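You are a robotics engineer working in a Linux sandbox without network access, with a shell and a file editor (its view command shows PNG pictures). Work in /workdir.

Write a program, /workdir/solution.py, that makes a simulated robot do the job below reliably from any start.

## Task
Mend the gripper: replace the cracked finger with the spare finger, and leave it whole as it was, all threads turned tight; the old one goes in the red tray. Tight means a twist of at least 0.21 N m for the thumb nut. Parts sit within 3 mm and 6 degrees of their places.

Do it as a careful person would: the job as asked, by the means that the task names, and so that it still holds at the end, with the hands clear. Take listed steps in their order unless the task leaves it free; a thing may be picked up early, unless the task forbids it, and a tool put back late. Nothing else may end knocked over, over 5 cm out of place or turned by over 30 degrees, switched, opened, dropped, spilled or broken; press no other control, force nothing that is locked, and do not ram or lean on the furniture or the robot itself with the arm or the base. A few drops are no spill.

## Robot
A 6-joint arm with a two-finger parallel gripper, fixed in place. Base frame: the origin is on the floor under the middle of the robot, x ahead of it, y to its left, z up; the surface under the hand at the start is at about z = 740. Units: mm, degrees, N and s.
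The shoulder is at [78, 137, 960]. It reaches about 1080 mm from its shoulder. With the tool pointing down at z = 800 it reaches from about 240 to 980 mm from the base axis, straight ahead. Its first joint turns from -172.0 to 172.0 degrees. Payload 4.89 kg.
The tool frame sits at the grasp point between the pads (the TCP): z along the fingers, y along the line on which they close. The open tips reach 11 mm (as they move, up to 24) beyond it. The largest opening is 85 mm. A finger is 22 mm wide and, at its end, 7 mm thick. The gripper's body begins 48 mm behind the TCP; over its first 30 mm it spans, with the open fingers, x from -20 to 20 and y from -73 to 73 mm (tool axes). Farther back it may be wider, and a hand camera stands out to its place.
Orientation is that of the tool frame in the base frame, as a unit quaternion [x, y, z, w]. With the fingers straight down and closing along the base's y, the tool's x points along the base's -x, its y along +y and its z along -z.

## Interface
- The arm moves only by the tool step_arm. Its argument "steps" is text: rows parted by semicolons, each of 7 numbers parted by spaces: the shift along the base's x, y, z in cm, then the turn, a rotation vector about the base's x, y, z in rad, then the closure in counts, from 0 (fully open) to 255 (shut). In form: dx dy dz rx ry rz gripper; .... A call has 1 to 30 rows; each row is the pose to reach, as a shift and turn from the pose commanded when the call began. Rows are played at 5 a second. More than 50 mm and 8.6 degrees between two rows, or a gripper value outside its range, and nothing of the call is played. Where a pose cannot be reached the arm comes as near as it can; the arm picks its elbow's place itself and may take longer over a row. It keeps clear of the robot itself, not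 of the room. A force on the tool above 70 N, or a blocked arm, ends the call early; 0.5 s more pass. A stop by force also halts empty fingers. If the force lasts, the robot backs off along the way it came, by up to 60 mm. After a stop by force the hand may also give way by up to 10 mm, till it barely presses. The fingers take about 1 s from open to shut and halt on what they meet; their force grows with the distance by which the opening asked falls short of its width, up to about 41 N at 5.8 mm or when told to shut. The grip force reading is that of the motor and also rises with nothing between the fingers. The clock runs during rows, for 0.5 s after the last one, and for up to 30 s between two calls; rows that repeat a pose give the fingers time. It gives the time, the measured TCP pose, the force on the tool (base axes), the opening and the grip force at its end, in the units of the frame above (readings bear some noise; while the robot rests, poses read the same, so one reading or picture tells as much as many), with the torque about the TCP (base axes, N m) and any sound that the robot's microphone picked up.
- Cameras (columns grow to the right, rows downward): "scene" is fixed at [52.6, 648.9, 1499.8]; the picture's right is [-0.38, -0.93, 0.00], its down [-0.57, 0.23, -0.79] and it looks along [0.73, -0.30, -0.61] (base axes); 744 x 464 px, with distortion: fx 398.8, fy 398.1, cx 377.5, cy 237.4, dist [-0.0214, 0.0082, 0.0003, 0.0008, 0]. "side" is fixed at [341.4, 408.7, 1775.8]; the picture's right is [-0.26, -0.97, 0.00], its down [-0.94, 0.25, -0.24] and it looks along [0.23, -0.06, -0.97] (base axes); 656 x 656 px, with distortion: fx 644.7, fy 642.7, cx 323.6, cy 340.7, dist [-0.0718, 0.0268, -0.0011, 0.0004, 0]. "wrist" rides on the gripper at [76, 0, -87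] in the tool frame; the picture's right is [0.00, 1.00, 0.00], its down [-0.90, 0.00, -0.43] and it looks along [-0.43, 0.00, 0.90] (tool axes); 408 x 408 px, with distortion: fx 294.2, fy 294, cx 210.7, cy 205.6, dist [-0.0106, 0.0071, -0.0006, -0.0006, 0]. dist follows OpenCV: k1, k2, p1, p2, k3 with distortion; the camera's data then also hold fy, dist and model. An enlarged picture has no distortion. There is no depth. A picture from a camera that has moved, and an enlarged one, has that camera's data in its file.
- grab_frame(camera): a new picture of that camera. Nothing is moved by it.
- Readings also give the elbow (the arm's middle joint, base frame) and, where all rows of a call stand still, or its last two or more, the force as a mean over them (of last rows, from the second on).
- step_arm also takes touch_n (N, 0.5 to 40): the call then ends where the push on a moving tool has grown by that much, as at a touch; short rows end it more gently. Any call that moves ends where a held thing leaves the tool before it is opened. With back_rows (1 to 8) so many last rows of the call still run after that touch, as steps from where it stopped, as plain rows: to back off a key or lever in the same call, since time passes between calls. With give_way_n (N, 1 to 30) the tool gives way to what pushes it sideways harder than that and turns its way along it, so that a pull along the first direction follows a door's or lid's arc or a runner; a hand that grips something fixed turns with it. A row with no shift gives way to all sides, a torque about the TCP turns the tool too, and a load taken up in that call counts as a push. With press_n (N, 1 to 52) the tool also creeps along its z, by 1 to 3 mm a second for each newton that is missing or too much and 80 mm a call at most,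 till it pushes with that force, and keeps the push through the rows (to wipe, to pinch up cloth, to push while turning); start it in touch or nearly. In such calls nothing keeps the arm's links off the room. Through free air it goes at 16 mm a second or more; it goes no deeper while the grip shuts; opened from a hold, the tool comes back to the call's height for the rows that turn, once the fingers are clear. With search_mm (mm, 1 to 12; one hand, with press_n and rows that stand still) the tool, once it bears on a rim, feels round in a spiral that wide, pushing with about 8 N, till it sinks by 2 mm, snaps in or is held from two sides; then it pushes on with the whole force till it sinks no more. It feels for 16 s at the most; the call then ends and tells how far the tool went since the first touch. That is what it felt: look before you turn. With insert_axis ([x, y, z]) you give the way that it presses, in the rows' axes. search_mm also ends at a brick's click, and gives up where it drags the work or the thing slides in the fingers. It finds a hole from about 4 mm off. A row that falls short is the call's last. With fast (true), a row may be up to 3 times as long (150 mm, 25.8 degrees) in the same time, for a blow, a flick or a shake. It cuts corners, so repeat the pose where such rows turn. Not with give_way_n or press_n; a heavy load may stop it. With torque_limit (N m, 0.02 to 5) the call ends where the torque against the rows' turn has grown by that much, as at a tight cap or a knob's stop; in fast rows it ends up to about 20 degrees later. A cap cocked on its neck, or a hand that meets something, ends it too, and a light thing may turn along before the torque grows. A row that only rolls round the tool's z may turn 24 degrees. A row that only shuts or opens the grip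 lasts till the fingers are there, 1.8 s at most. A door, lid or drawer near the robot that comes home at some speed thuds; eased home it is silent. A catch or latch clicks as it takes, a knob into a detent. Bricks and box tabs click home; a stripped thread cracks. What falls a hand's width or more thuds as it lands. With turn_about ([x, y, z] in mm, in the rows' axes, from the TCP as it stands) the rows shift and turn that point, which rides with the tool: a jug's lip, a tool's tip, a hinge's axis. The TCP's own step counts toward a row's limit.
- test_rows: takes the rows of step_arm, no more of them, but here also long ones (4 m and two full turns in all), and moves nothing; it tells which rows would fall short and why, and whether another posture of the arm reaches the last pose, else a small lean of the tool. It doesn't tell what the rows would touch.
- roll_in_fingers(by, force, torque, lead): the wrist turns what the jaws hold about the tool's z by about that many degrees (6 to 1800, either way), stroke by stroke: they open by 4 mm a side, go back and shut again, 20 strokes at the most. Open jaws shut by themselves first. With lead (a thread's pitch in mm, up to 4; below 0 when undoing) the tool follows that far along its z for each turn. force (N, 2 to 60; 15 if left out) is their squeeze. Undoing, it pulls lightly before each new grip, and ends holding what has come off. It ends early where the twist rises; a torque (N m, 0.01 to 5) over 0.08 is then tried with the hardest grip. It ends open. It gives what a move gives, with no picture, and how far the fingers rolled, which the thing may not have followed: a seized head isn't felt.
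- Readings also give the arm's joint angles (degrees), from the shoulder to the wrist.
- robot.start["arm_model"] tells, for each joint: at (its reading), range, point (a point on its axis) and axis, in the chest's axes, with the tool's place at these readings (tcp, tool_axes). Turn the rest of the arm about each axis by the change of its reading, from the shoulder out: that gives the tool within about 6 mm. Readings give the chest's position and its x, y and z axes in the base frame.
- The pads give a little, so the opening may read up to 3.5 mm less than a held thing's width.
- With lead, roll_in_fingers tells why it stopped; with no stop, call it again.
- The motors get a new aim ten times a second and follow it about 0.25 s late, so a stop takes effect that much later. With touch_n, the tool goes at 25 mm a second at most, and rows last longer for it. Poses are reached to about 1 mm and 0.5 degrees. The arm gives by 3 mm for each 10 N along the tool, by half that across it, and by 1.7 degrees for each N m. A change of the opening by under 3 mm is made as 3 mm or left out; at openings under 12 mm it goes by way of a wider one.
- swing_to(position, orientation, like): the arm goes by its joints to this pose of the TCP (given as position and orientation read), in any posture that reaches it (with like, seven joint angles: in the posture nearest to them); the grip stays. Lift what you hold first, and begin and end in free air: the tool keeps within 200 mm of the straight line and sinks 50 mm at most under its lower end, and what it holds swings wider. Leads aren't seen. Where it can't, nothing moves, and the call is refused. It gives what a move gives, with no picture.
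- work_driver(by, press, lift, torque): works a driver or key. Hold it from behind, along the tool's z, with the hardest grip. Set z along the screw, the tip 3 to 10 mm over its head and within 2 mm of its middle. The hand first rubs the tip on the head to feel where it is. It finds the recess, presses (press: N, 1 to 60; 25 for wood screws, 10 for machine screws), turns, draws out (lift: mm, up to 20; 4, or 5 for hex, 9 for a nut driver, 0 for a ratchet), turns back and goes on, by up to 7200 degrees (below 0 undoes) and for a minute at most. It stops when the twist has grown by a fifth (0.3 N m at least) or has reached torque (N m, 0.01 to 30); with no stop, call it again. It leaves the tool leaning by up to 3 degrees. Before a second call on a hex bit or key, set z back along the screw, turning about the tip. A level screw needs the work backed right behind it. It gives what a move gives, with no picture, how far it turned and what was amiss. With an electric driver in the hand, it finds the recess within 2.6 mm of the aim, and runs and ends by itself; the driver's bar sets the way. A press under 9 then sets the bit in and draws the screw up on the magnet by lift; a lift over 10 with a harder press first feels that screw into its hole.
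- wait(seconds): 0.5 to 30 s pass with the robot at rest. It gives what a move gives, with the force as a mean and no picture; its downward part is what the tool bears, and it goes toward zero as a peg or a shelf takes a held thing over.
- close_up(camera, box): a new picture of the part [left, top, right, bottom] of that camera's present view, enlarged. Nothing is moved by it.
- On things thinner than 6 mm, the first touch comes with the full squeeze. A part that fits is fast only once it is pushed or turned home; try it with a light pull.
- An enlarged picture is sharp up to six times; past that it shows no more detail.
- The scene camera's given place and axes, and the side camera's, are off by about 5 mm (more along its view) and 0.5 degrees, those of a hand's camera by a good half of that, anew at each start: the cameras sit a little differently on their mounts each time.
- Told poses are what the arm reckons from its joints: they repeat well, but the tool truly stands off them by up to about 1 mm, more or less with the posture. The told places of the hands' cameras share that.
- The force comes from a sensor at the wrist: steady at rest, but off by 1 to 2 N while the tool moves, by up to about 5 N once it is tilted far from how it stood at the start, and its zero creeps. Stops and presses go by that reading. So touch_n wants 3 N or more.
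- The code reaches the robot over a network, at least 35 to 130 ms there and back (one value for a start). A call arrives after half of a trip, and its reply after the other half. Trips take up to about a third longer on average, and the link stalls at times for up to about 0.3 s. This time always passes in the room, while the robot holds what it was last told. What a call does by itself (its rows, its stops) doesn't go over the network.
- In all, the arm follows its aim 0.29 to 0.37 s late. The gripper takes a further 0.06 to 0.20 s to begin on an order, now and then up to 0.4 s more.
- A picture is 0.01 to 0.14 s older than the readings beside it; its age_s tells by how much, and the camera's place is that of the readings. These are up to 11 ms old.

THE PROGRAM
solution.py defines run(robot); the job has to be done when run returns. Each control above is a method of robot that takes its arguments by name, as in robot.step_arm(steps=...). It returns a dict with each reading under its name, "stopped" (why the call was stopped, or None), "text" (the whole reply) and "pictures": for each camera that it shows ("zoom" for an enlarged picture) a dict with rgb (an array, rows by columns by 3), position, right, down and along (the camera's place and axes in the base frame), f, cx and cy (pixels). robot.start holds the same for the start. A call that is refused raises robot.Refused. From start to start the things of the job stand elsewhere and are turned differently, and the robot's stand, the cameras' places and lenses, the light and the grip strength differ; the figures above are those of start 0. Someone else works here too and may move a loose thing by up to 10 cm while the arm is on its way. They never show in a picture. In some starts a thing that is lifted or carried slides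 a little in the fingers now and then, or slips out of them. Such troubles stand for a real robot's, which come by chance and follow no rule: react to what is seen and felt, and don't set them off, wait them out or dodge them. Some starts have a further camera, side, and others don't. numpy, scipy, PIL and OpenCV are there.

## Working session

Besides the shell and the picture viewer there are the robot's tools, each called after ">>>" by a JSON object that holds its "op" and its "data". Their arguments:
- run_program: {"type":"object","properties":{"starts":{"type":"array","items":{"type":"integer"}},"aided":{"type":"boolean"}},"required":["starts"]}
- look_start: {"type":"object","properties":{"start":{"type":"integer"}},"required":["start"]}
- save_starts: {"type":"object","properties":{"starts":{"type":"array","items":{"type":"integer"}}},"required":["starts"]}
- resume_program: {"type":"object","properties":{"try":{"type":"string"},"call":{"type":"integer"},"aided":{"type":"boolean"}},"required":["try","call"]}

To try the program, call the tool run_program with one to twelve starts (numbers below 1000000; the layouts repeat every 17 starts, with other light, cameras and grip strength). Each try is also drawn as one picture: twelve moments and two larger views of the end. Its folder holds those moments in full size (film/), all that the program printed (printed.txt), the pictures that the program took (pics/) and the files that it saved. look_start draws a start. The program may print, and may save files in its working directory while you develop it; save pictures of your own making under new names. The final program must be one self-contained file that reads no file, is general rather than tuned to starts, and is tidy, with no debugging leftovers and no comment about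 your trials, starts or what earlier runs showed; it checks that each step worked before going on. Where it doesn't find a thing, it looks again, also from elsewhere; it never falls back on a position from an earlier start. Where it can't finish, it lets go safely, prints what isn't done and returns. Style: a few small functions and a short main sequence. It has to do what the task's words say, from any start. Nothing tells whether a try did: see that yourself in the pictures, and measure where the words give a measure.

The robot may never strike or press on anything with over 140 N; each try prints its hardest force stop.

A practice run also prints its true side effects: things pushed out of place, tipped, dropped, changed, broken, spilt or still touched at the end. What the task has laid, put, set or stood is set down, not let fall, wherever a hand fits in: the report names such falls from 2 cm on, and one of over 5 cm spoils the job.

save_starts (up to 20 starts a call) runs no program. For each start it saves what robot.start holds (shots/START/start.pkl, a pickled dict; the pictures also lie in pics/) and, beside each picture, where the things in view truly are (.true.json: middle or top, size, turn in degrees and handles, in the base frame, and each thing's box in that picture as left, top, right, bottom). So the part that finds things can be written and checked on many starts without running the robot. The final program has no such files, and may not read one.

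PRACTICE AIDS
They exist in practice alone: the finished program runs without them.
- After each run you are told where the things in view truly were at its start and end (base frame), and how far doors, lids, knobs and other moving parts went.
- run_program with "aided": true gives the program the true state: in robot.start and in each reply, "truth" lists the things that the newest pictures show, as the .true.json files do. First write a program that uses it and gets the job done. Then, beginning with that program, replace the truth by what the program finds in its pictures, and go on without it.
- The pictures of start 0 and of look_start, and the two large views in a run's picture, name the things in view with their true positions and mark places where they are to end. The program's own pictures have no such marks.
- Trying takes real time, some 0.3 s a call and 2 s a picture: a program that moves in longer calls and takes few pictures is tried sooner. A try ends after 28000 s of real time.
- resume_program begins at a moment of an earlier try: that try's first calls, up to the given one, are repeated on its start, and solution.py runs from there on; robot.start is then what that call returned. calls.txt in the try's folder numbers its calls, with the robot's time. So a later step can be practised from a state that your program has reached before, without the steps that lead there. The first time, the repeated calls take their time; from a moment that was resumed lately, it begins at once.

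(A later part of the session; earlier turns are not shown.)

```bash
cd /workdir && cat src/a_geometry.py src/b_vision.py
```

```text
"""Mend the gripper on the bench: swap its cracked finger for the spare one.

Poses are 4 x 4 matrices, in mm and degrees. Once the gripper's rail is found they are all
given in its frame: origin on the table under its middle, x along it, y away from the robot.
"""
from collections import namedtuple
from contextlib import suppress
from functools import lru_cache
from itertools import pairwise, product

import cv2
import numpy as np
from numpy.linalg import inv, norm
from scipy.ndimage import label, maximum_filter1d
from scipy.spatial import ConvexHull
from scipy.spatial.transform import Rotation

TABLE = 740                       # height of the table in the base frame
TABLE_COLOUR = (165, 148, 113)    # its colour in a well balanced picture
SLOTS = (-130, -65, 0, 65, 130)   # the fingers' places along the rail
STUDS = (-178, 178)               # the nuts' places along the rail
FINGER_SEAT, PLATE_SEAT, NUT_SEAT, TRAY_FLOOR = 52, 62, 66, 4
THREAD = 7.8                      # a nut's travel on its stud
CLEAR = 150                       # at this height the empty hand passes over all the parts
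LOW, MARGIN = 28, 12              # a carried part's least height, and its least distance from things
LANE = -70                        # long moves run along this line, in front of the rail
GAPE = 13                         # the jaws open this much wider than the part
NUT_HOLD = 27                     # the TCP's height over the base of a nut that it turns
UPRIGHT = 20                      # a part that leans more than this has fallen over
SWING = 56                        # the hand may turn this far either way beside a finger
LEAD = 1.25 * 2 * SWING / 360     # a nut's travel in one such stroke
TIGHT = 0.36                      # N m, the twist that the nuts are given
DOWN = np.diag([-1.0, 1.0, -1.0, 1.0])


class Trouble(Exception):
    """A step can't be completed."""


class Setback(Trouble):
    """A step went wrong, but can be tried again."""


# ---------------------------------------------------------------- geometry

def frame(shift=(0, 0, 0), turn=(0, 0, 0)):
    pose = np.eye(4)
    pose[:3, :3] = Rotation.from_rotvec(turn, degrees=True).as_matrix()
    pose[:3, 3] = shift
    return pose


def at(x=0, y=0, z=0, yaw=0):
    return frame((x, y, z), (0, 0, yaw))


def pitched(angle):
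    return frame(turn=(0, angle, 0))


def turn_of(pose):
    return Rotation.from_matrix(pose[:3, :3]).as_rotvec(degrees=True)


def yaw_of(pose):
    return np.degrees(np.arctan2(pose[1, 0], pose[0, 0]))


def tilt_of(pose):
    return np.degrees(np.arccos(np.clip(pose[2, 2], -1, 1)))


def wrap(angle):
    return (angle + 180) % 360 - 180


def apply(pose, points):
    return np.asarray(points, float) @ pose[:3, :3].T + pose[:3, 3]


def unit(vectors):
    return vectors / np.maximum(norm(vectors, axis=-1, keepdims=True), 1e-9)


def box(xs, ys, zs):
    return list(product(xs, ys, zs))


def disc(radius, zs, x=0):
    angles = np.linspace(0, 2 * np.pi, 40, endpoint=False)
    return [(x + radius * np.cos(a), radius * np.sin(a), z) for a in angles for z in zs]


class Body:
    """A union of convex solids, each given by the planes of its faces."""

    def __init__(self, planes=()):
        self.planes = list(planes)

    def __add__(self, other):
        return Body(self.planes + other.planes)

    def placed(self, pose):
        return Body(planes @ inv(pose) for planes in self.planes)

    def distance(self, points):
        """About how far each point lies outside the body; below zero inside."""
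        return np.min([(points @ p[:, :3].T + p[:, 3]).max(-1) for p in self.planes], axis=0)

    def hides(self, eye, points, limit=0.995):
        """Whether the body meets the line of sight to each point, before that share of the way."""
        hidden = np.zeros(points.shape[:-1], bool)
        for planes in self.planes:
            slope = (points - eye) @ planes[:, :3].T + 1e-9
            share = -(planes[:, :3] @ eye + planes[:, 3]) / slope
            enter = np.where(slope < 0, share, 0).max(-1)
            hidden |= enter < np.where(slope > 0, share, limit).min(-1).clip(max=limit)
        return hidden


class Shape(Body):
    """A body that is given by the corners of its solids, with points along its edges."""

    def __init__(self, solids, spacing=1.5):
        super().__init__()
        edges = []
        for corners in map(np.array, solids):
            hull = ConvexHull(corners)
            self.planes.append(np.unique(hull.equations.round(6), axis=0))
            normals = hull.equations[:, :3]
            for (face, corner), other in np.ndenumerate(hull.neighbors):
                if other > face and normals[face] @ normals[other] < 0.9999:
                    a, b = corners[np.delete(hull.simplices[face], corner)]
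                    count = max(1, round(norm(b - a) / spacing))
                    edges += [(a + (b - a) * (k + 0.5) / count, unit(b - a), normals[face], normals[other])
                              for k in range(count)]
        edges = np.array(edges).transpose(1, 0, 2)
        points, _, left, right = edges
        seam = np.minimum(self.distance(points + 0.05 * left - 0.02 * right),
                          self.distance(points + 0.05 * right - 0.02 * left)) < 0
        self.points, self.tangents, self.left, self.right = edges[:, ~seam]

    def bottom(self, pose):
        return apply(pose, self.points)[:, 2].min()

    def edges(self, eye, creases):
        """Points on the outline as seen from the eye, and the way outward at each."""
        sight = self.points - eye
        outward = unit(np.cross(self.tangents, sight))
        outward *= np.where((outward * (self.left + self.right)).sum(1) < 0, -1, 1)[:, None]
        seen = ((sight * self.left).sum(1) > 0) != ((sight * self.right).sum(1) > 0)
        seen[seen] = ~self.hides(eye, (self.points + 0.3 * outward)[seen], np.inf)
        if creases:
            seen |= ((self.left * self.right).sum(1) < 0.5) & ~self.hides(eye, self.points)
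        return self.points[seen], outward[seen]


def nut_solids(x=0):
    """The knob, the collar, and the bore as a core that just stands out, so that its rims count as edges."""
    return [disc(14.78, (6, 18), x), disc(9, (0, 7), x), disc(4.3, (-0.05, 18.05), x)]


def finger_solids():
    horns = [box((2.5 * s, 17 * s), (-7, 7), (33,)) + box((9.5 * s, 17 * s), (-7, 7), (50,))
             + box((12 * s, 13.6 * s), (-3.9, 3.9), (56,)) for s in (-1, 1)]
    return [box((-21, 21), (-13, 13), (0, 9.7)), box((-17, 17), (-7, 7), (9.7, 33))] + horns


def plate_solids():
    holes = sorted([(x, 4.7, 4.7) for x in STUDS] + [(x, 18.5, 8.6) for x in SLOTS])
    ends = [-200] + [x + s * length for x, length, _ in holes for s in (-1, 1)] + [200]
    bars = [box(span, (-21, 21), (0, 4)) for span in zip(ends[::2], ends[1::2])]
    sides = [box((x - length, x + length), (s * width, s * 21), (0, 4))
             for x, length, width in holes for s in (-1, 1)]
    return bars + sides + [box((-149, 149), (21 * s, 23.85 * s), (0, 14)) for s in (-1, 1)]


def rail_solids():
    return [box((-200, 200), (-22, 22), (36, PLATE_SEAT - 1)), *(box((x - 4, x + 4), (-4, 4), (36, 81)) for x in STUDS)]


def tray_solids():
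    return [wall for s in (-1, 1) for wall in (box((-65, 65), (52 * s, 55 * s), (0, 20)),
                                               box((62 * s, 65 * s), (-55, 55), (0, 20)))]


def tip_length(opening):
    """How far the finger tips stand out beyond the TCP at that opening."""
    return np.sqrt(57.15 ** 2 - (opening / 2 - 6.2) ** 2) - 33.15


@lru_cache(maxsize=None)
def hand_shape(opening):
    half, tip = opening / 2, tip_length(opening)
    pads = [box((-11, 11), (s * half, s * (half + 7)), (tip, tip - 10)) for s in (-1, 1)]
    links = [pad[1::2] + box((-19, 19), (s * half, s * (half + 33)), (-48,)) for s, pad in zip((-1, 1), pads)]
    palm, camera = box((-20, 20), (-half - 33, half + 33), (-48, -78)), box((20, 105), (-25, 25), (-68, -130))
    return Shape([*pads, *links, palm, camera], 5)


BOTH_NUTS = Shape(nut_solids(STUDS[0]) + nut_solids(STUDS[1]))
LEAFLET = Shape([box((-240, 240), (85, 400), (0,)) + box((-240, 240), (200, 400), (270,))], 100)


# ---------------------------------------------------------------- seeing

def contrast(a, b):
    return (a - b) / (a + b + 30)


def ramp(values, low, high):
    return np.clip((values - low) / (high - low), 0, 1)


def blue(r, g, b):
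    return ramp(contrast(b, r), 0.2, 0.34)


def brass(r, g, b):
    return ramp(contrast(g, b), 0.15, 0.25) * ramp(contrast(r, g), -0.08, 0)


def red(r, g, b):
    return ramp(contrast(r, g), 0.22, 0.34) * ramp(contrast(g, b), 0.3, 0.2)


def green(r, g, b):
    return ramp(contrast(g, r), 0.1, 0.2) * ramp(contrast(g, b), 0, 0.1)


def grey(r, g, b):
    return ramp(contrast(g, b), 0.075, 0.045) * ramp(contrast(b, r), 0.3, 0.2) * ramp(abs(contrast(r, g)), 0.25, 0.17)


def dark(r, g, b):
    return grey(r, g, b) * ramp(r, 110, 80)


def bare(r, g, b):
    r0, g0, b0 = TABLE_COLOUR
    tint = np.hypot(contrast(r, g) - contrast(r0, g0), contrast(g, b) - contrast(g0, b0))
    return (tint < 0.05) & (abs(contrast(g, g0)) < 0.22)


# middle: the height at which the part is gripped; slides: how far beside that it can be gripped, too;
# rests: the pitch and spin of each way in which it can lie
Part = namedtuple("Part", "name shape tone middle slides rests", defaults=(None, 0, (), ()))
NUTS = [Part(f"{side} thumb nut", Shape(nut_solids()), brass, 12, (-6, 0, 6), ((0, 0), (46, 0), (90, 0), (180, 0)))
        for side in ("left", "right")]
PLATE = Part("keeper plate", Shape(plate_solids(), 3), dark, 7, SLOTS, ((0, 0), (180, 0)))
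SPARE = Part("spare finger", Shape(finger_solids()), blue, 27, (-12, 0, 12), ((0, 0), (96, 0), (98, 90)))
CRACKED = SPARE._replace(name="cracked finger", tone=grey)
RED_TRAY = Part("red tray", Shape(tray_solids(), 100), red)
GREEN_TRAY = RED_TRAY._replace(name="green tray", tone=green)
STAND = [Part("rail", Shape(rail_solids(), 100), grey), Part("hub", Shape([disc(50, (0, 36))], 100), brass),
         Part("foot", Shape([box((-90, 90), (-60, 60), (0, 10))], 100))]

GRID = np.dstack(np.meshgrid(np.arange(-480, 481, 2.0), np.arange(-400, 281, 2.0), [0.0]))


def camera_of(picture):
    """The camera's pose in the base frame, as told with its picture."""
    return np.vstack([np.array([picture[key] for key in ("right", "down", "along", "position")]).T, (0, 0, 0, 1)])


class View:
    """A picture, the pose of the camera that took it, what blocks its sight, and what looks like the thing sought."""

    def __init__(self, picture, camera, gain=1, blockers=Body(), lookalikes=Body()):
        self.focal = np.array([picture["f"], picture.get("fy", picture["f"])])
        self.centre = np.array([picture["cx"], picture["cy"]])
        self.distortion = picture.get("dist", (0, 0))[:2]
        self.image = cv2.GaussianBlur((picture["rgb"] * gain).astype(np.float32), (0, 0), 0.7)
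        self.camera, self.blockers, self.lookalikes = camera, blockers, lookalikes

    def project(self, local):
        """Pixels of points that are given in the camera's frame."""
        flat = local[..., :2] / np.maximum(local[..., 2:], 1)
        square = np.minimum((flat ** 2).sum(-1, keepdims=True), 2)
        return flat * (1 + square * (self.distortion[0] + square * self.distortion[1])) * self.focal + self.centre

    def pixels(self, points):
        return self.project(apply(inv(self.camera), points))

    def colours(self, pixels):
        return cv2.remap(self.image, pixels.astype(np.float32), None, cv2.INTER_LINEAR,
                         borderMode=cv2.BORDER_REPLICATE)

    def tone(self, tone, pixels):
        return tone(*np.moveaxis(self.colours(pixels), -1, 0))

    def covers(self, pixels):
        return ((pixels > 2) & (pixels < np.array(self.image.shape[1::-1]) - 3)).all(-1)

    def shows(self, points):
        """Whether each point lies within the picture and not behind a blocker."""
        shown = self.covers(self.pixels(points))
        shown[shown] = ~self.blockers.hides(self.camera[:3, 3], points[shown])
        return shown

    def mask(self, tone, grid):
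        """Which points of the grid fall on that tone in the picture."""
        pixels = self.pixels(grid).reshape(len(grid), -1, 2)
        return (self.covers(pixels) & (self.tone(tone, pixels) > 0.5)).reshape(grid.shape[:-1])

    def match(self, shape, tone, pose, reach, creases=False):
        """The shape's edge points, the image edge found across each, its normal, and whether it is distinct."""
        points, outward = shape.edges(apply(inv(pose), self.camera[:3, 3]), creases)
        shown = self.shows(apply(pose, points))
        points, outward = points[shown], outward[shown]
        if not len(points):
            return points, np.zeros((0, 2)), np.zeros((0, 2)), np.zeros(0, bool)
        pixels = self.pixels(apply(pose, points))
        normals = unit(self.pixels(apply(pose, points + 0.1 * outward)) - pixels)
        steps = np.arange(-reach - 4, reach + 5)
        lines = pixels[:, None] + normals[:, None] * steps[:, None]
        colours, tones = self.colours(lines), self.tone(tone, lines)
        slope = norm(colours[:, 4:-2] - colours[:, 2:-4], axis=2)
        appeal = slope if creases else np.sqrt(slope) * (0.3 + np.clip(tones[:, :-6] - tones[:, 6:], 0, 1))
        peaks = (slope[:, 1:-1] >= slope[:, :-2]) & (slope[:, 1:-1] >= slope[:, 2:]) & (slope[:, 1:-1] > 8)
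        peak = (appeal[:, 1:-1] * peaks).argmax(1) + 1
        before, best, after = (slope[np.arange(len(peak)), peak + k] for k in (-1, 0, 1))
        between = np.clip(0.5 * (before - after) / np.minimum(before - 2 * best + after, -1e-6), -1, 1)
        return points, pixels + normals * (steps[peak + 3] + between)[:, None], normals, peaks.any(1)

    def agreement(self, shape, tone, pose):
        """The share of the shape's outline and creases that lie on edges of the picture; four sides count alike."""
        shares = []
        for reach, creases in ((5, False), (3, True)):
            points, found, normals, distinct = self.match(shape, tone, pose, reach, creases)
            close = distinct & (norm(self.pixels(apply(pose, points)) - found, axis=1) < 1.5)
            sides = 2 * (abs(normals[:, 0]) > abs(normals[:, 1])) + (normals.sum(1) > 0)
            weights = 1 / np.bincount(sides, None, 4).clip(min=12)[sides]
            shares.append(weights @ close / max(weights.sum(), 3))
        return np.mean(shares)


def fit(shape, tone, pose, views, slack, camera_slack=(0,) * 6, reaches=(16, 11, 7, 5, 3, 2)):
    """Shift and turn the pose, and the camera on its mount, till the shape's edges lie on those seen.

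    The slacks give the errors to be expected: three shifts and three turns each.
    """
    scale, change = np.r_[slack, camera_slack], np.zeros(12)
    free = np.eye(12)[scale > 0]

    def poses(change):
        shift, turn, camera_shift, camera_turn = (change * scale).reshape(4, 3)
        return pose @ frame(shift, turn), frame(camera_shift, camera_turn)

    def misses(change):
        moved, mount = poses(change)
        return np.concatenate([((view.project(apply(inv(view.camera @ mount) @ moved, points[good])) - found[good])
                                * normals[good]).sum(1) for view, (points, found, normals, good) in zip(views, matches)])

    for reach in reaches:
        moved, mount = poses(change)
        matches = [view.match(shape, tone, view.camera @ inv(view.camera @ mount) @ moved, reach, reach < 4)
                   for view in views]
        for softness in (reach / 2, reach / 3, reach / 4):
            miss = misses(change)
            slopes = np.array([misses(change + 1e-3 * axis) - miss for axis in free]) / 1e-3
            weighted = slopes / (1 + (miss / softness) ** 2)
            change = change - np.linalg.solve(weighted @ slopes.T + 8 * np.eye(len(free)),
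                                              weighted @ miss + 8 * free @ change) @ free
    return poses(change)


def best_fit(part, guesses, views, slack):
    """The pose of the part that agrees best with the views, or None if none agrees well."""
    best, most = None, 0.55
    for guess, reaches in product(guesses, ((4, 3, 2), (24, 16, 11, 7, 5, 3, 2))):
        pose, _ = fit(part.shape, part.tone, guess, views, slack, reaches=reaches)
        agreement = np.mean([view.agreement(part.shape, part.tone, pose) for view in views])
        if agreement > most:
            best, most = pose, agreement + 0.015
    return best


def patches(grid, mask, least):
    """The points of each connected patch of the mask that has more than so many."""
    labels, _ = label(mask)
    return [grid[labels == k] for k, count in enumerate(np.bincount(labels.ravel())) if k and count > least]


def bounds(points):
    """A level frame along the smallest rectangle round the points, and that rectangle's length and width."""
    middle, (length, width), yaw = cv2.minAreaRect(points[:, :2].astype(np.float32))
    return at(*middle, points[:, 2].mean(), yaw + 90 * (width > length)), max(length, width), min(length, width)


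def clouds(part, views, place):
    """Clouds of points round that place that could be the part: two views show its tone there, and none denies it."""
    grid = np.moveaxis(np.mgrid[-260:261:4, -260:261:4, -40:150:4], 0, -1) + (*place[:2], 0.0)
    toned = np.array([view.mask(part.tone, grid) for view in views])
    solid = toned.sum(0) > 1
    points, toned = grid[solid], toned[:, solid]
    shown = np.array([view.shows(points) for view in views])
    alike = np.array([view.lookalikes.hides(view.camera[:3, 3], points, np.inf) for view in views])
    solid[solid] = ((toned & shown & ~alike).sum(0) > 1) & (toned | ~shown).all(0)
    length = np.ptp(part.shape.points[:, 0])
    return [cloud for cloud in patches(grid, solid, 50) if length / 2 < bounds(cloud)[1] < length + 90]


def guesses_for(part, cloud):
    """Poses in which the part may lie in the cloud."""
    tries = [at(x) for x in (0, -25, 25, -50, 50)] if part is PLATE else [at(yaw=yaw) for yaw in range(0, 360, 45)]
    poses = [bounds(cloud)[0] @ one @ pitched(pitch) @ at(z=-part.middle, yaw=spin)
             for pitch, spin in part.rests for one in tries]
    return [at(z=max(-part.shape.bottom(pose), 0)) @ pose for pose in poses]


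def spot_rail(view, robot_place):
    """How well a row of four blue fingers and one other between two nuts shows, its pose, and that other's place."""
    mask = blue(*np.moveaxis(view.image, -1, 0)) > 0.5
    _, _, stats, middles = cv2.connectedComponentsWithStats(mask.astype(np.uint8))
    middles = middles[1:][np.argsort(-stats[1:, cv2.CC_STAT_AREA])[:25]]
    if not len(middles):
        return 0, None, None
    rays = np.c_[(middles - view.centre) / view.focal, np.ones(len(middles))] @ view.camera[:3, :3].T
    level = FINGER_SEAT + 30
    seeds = view.camera[:3, 3] + rays * (level - view.camera[2, 3]) / rays[:, 2:]
    poses = [at(x, y, 0, yaw) @ at(-slot) for x, y, _ in seeds for yaw in range(0, 180, 2) for slot in SLOTS]

    def share(tone, places, half):
        patches = np.array([box((x - half, x, x + half), (-5, 0, 5), (level,)) for x in places])
        points = np.einsum("nij,mj->nmi", np.array(poses)[:, :3], np.c_[patches.reshape(-1, 3), np.ones(9 * len(places))])
        return (view.tone(tone, view.pixels(points)) * view.shows(points)).reshape(len(poses), -1, 9).mean(2)

    fingers, gaps, nuts = share(blue, SLOTS, 12), share(blue, np.add(SLOTS[1:], -32.5), 7), share(brass, STUDS, 8)
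    scores = fingers.sum(1) - 2 * fingers.min(1) - gaps.sum(1) + 0.5 * nuts.sum(1)
    best = scores.argmax()
    pose, slot = poses[best], SLOTS[fingers[best].argmin()]
    if pose[:2, 1] @ (pose[:2, 3] - robot_place[:2]) < 0:
        pose, slot = pose @ at(yaw=180), -slot
    return scores[best], pose, slot
```

```bash
cd /workdir && cat src/c_hand.py
```

```text
# ---------------------------------------------------------------- moving

class Hand:
    """The robot's hand: where it is, what it holds, what stands round it, how it moves and what it sees."""

    def __init__(self, robot):
        self.robot, self.reading = robot, robot.start
        self.origin = at(z=TABLE)
        self.mount = inv(self.origin @ self.pose) @ camera_of(robot.start["pictures"]["wrist"])
        self.shoulder = np.add(robot.start["chest position"], robot.start["arm_model"]["point"][0]) - (0, 0, TABLE)
        self.aim, self.opening = self.pose, 85
        self.gain = 1                       # the white balance of the wrist camera
        self.places = {}                    # the pose of each thing that is known to stand upright
        self.seats, self.parking = {}, {}   # where each part belongs, and where it can be put down
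        self.last_place = np.zeros(3)       # where the search for a lost part begins
        self.attempt = 0                    # how often the present step has gone wrong
        self.missed = []                    # the tool's poses in the grips that have just failed
        self.part = self.held = None        # the part last gripped, and its pose in the tool's frame

    @property
    def pose(self):
        turn = Rotation.from_quat(self.reading["orientation"]).as_rotvec(degrees=True)
        return inv(self.origin) @ frame(self.reading["position"], turn)

    @property
    def twist(self):
        return self.reading["moment"][2]

    @property
    def holding(self):
        return self.reading["gripper_width"] > self.opening + 4

    @property
    def facing(self):
        """The yaw along the rail that leaves the wrist most freedom."""
        return 180 * int(self.posture(at(z=100) @ DOWN)[0] > 90)

    def surroundings(self, but=None, tone=None):
        """The body of all known things but one, or of those among them that have that tone."""
        return sum((thing.shape.placed(pose) for thing, pose in self.places.items()
                    if thing != but and tone in (None, thing.tone)), Body())

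    def work_in(self, pose):
        """Give all poses from now on in the frame of this one."""
        self.origin = self.origin @ pose
        self.aim, self.shoulder = inv(pose) @ self.aim, apply(inv(pose), self.shoulder)

    def posture(self, pose):
        """The arm's heading, the last joint's angle and the arm's stretch with the tool at that pose."""
        wrist = apply(pose, (0, 0, -242)) - self.shoulder
        heading = np.degrees(np.arctan2(wrist[1], wrist[0]) - np.arcsin(127 / max(norm(wrist[:2]), 127)))
        side = at(yaw=heading)[:3, 1]
        stretch = norm(wrist - 127 * side - 100 * unit(np.cross(pose[:3, 2], side)))
        return heading, wrap(heading - yaw_of(pose @ DOWN)), stretch

    def within_reach(self, pose):
        """The pose, leaning outward as far as the arm needs to get there."""
        pose = pose.copy()
        for _ in range(30):
            heading, _, stretch = self.posture(pose)
            if stretch < 806:
                break
            pose[:3, :3] = frame(turn=-at(yaw=heading)[:3, 1])[:3, :3] @ pose[:3, :3]
        return pose

    def path(self, start, end, step, turn_step):
        """Even steps from start to end, turning the way that the last joint allows."""
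        (heading0, roll0, _), (heading1, roll1, _) = self.posture(start), self.posture(end)
        spin = wrap(heading1 - heading0) - (roll1 - roll0)
        lean, shift = turn_of(at(yaw=-spin) @ end @ inv(start)), end[:3, 3] - start[:3, 3]
        if norm(shift[:2]) + norm(lean) > 0.05 or abs(shift[2]) > 2 or tilt_of(start @ DOWN) > 1:
            turn_step = min(turn_step, 8)
        count = int(max(norm(shift) / step, (abs(spin) + norm(lean)) / turn_step)) + 1
        poses = [at(yaw=spin * k / count) @ frame(turn=lean * k / count) @ start for k in range(1, count + 1)]
        for k, pose in enumerate(poses, 1):
            pose[:3, 3] = start[:3, 3] + shift * k / count
        return poses

    def row(self, pose, opening):
        axes = self.origin[:3, :3]
        shift = axes @ (pose[:3, 3] - self.aim[:3, 3]) / 10
        turn = np.radians(axes @ turn_of(pose @ inv(self.aim)))
        return " ".join(f"{value:.5f}" for value in (*shift, *turn)) + f" {np.clip((86 - opening) / 0.337, 0, 255):.0f}"

    def move(self, *stops, step=36, turn_step=23, **limits):
        """Go through the stops, each a pose or an opening. Returns False if something ended the move early."""
        rows, pose, opening = [], self.aim, self.opening
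        for stop in stops:
            if np.ndim(stop):
                rows += [(between, opening) for between in self.path(pose, stop, step, turn_step)]
            else:
                rows.append((pose, stop))
            pose, opening = rows[-1]
        while rows:
            call = []
            while rows and len(call) < 30 and norm(turn_of(rows[0][0] @ inv(self.aim))) < 155:
                call.append(rows.pop(0))
            self.reading = self.robot.step_arm(steps="; ".join(self.row(*row) for row in call), **limits)
            self.aim, self.opening = call[-1]
            miss = inv(self.aim) @ self.pose
            if self.reading["stopped"] or norm(miss[:3, 3]) > 10 or norm(turn_of(miss)) > 6:
                self.aim = self.pose
                return False
        return True

    def swing(self, goal):
        """Go a long way, high above the table, into the arm's usual posture."""
        self.move(at(z=max(goal[2, 3] - self.aim[2, 3], 0)) @ self.aim)
        goal = self.within_reach(goal)
        heading, roll, _ = self.posture(goal)
        told = self.origin @ goal
        with suppress(self.robot.Refused):
            self.reading = self.robot.swing_to(position=told[:3, 3].tolist(), like=[heading, 0, 0, 100, 100, 90, roll],
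                                               orientation=Rotation.from_matrix(told[:3, :3]).as_quat().tolist())
            self.aim = self.pose
        self.move(goal)

    def align(self, goal):
        """Go to the goal in free air, and take out what the arm misses it by."""
        for _ in range(2):
            self.aim = self.pose
            self.move(goal, goal, step=15, turn_step=5)
            miss = inv(goal) @ self.pose
            if norm(miss[:3, 3]) < 0.3 and norm(turn_of(miss)) < 0.15:
                break

    def route(self, goal):
        """The corners of a way to the goal that keeps in front of the rail and the leaflet."""
        lane = [at(y=min(LANE - pose[1, 3], 0)) @ pose for pose in (self.aim, goal)]
        return [self.aim, *lane, goal] if abs(goal[0, 3] - self.aim[0, 3]) > 60 else [self.aim, goal]

    def travel(self, goal):
        """Take the empty hand to the goal, above all the parts. Returns whether it got there."""
        corners = [self.aim, *(at(z=max(CLEAR - pose[2, 3], 0)) @ pose for pose in self.route(goal)), goal, goal, goal]
        return self.move(*(self.within_reach(pose) for leg in pairwise(corners) for pose in self.path(*leg, 35, 22)))

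    def carry(self, goal):
        """Take the held part gently to over its goal, no higher than it needs to clear what is on the way."""
        load = apply(self.held, self.part.shape.points[::5])
        points, things = np.vstack([load, hand_shape(self.reading["gripper_width"]).points]), self.surroundings()

        def least_height(pose):
            lifts = LOW - apply(pose, load)[:, 2].min() + np.arange(0, 120, 3)
            room = things.distance(apply(pose, points) + lifts[:, None, None] * (0, 0, 1)).min(1)
            return pose[2, 3] + max(lifts[room < MARGIN] + 3, default=lifts[0])

        corners = self.route(self.within_reach(goal @ inv(self.held)))
        poses = [self.aim] + [pose for leg in pairwise(corners) for pose in self.path(*leg, 15.9, 7.9)]
        heights = maximum_filter1d([least_height(pose) for pose in poses], 3)
        stops = [self.within_reach(at(z=height - pose[2, 3]) @ pose) for pose, height in zip(poses, heights)]
        if not (self.move(*stops, step=17) and self.holding):
            raise Setback(f"the {self.part.name} did not get to its place")

    def look(self, part=None, point=None, radius=55):
        """The wrist camera's view, enlarged round the point if one is given.

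        With a part given, what the other things hide of it is left out.
        """
        if point is None:
            picture = self.robot.grab_frame(camera="wrist")["pictures"]["wrist"]
        else:
            lens = self.robot.start["pictures"]["wrist"]
            local = apply(inv(self.pose @ self.mount), point)
            size = lens["rgb"].shape[0]
            half = int(np.clip(lens["f"] * radius / local[2], size / 12, size / 2))
            middle = np.array([lens["cx"], lens["cy"]]) + lens["f"] * local[:2] / local[2]
            column, row = (int(value) for value in np.clip(middle, half, size - half))
            picture = self.robot.close_up(camera="wrist", box=[column - half, row - half, column + half, row + half])
            picture = picture["pictures"]["zoom"]
        jaws = Body(hand_shape(self.reading["gripper_width"]).planes[:-1]).placed(self.pose)
        if part is None:
            return View(picture, self.pose @ self.mount, self.gain, jaws)
        return View(picture, self.pose @ self.mount, self.gain, jaws + self.surroundings(part) + LEAFLET,
                    self.surroundings(part, part.tone))
```

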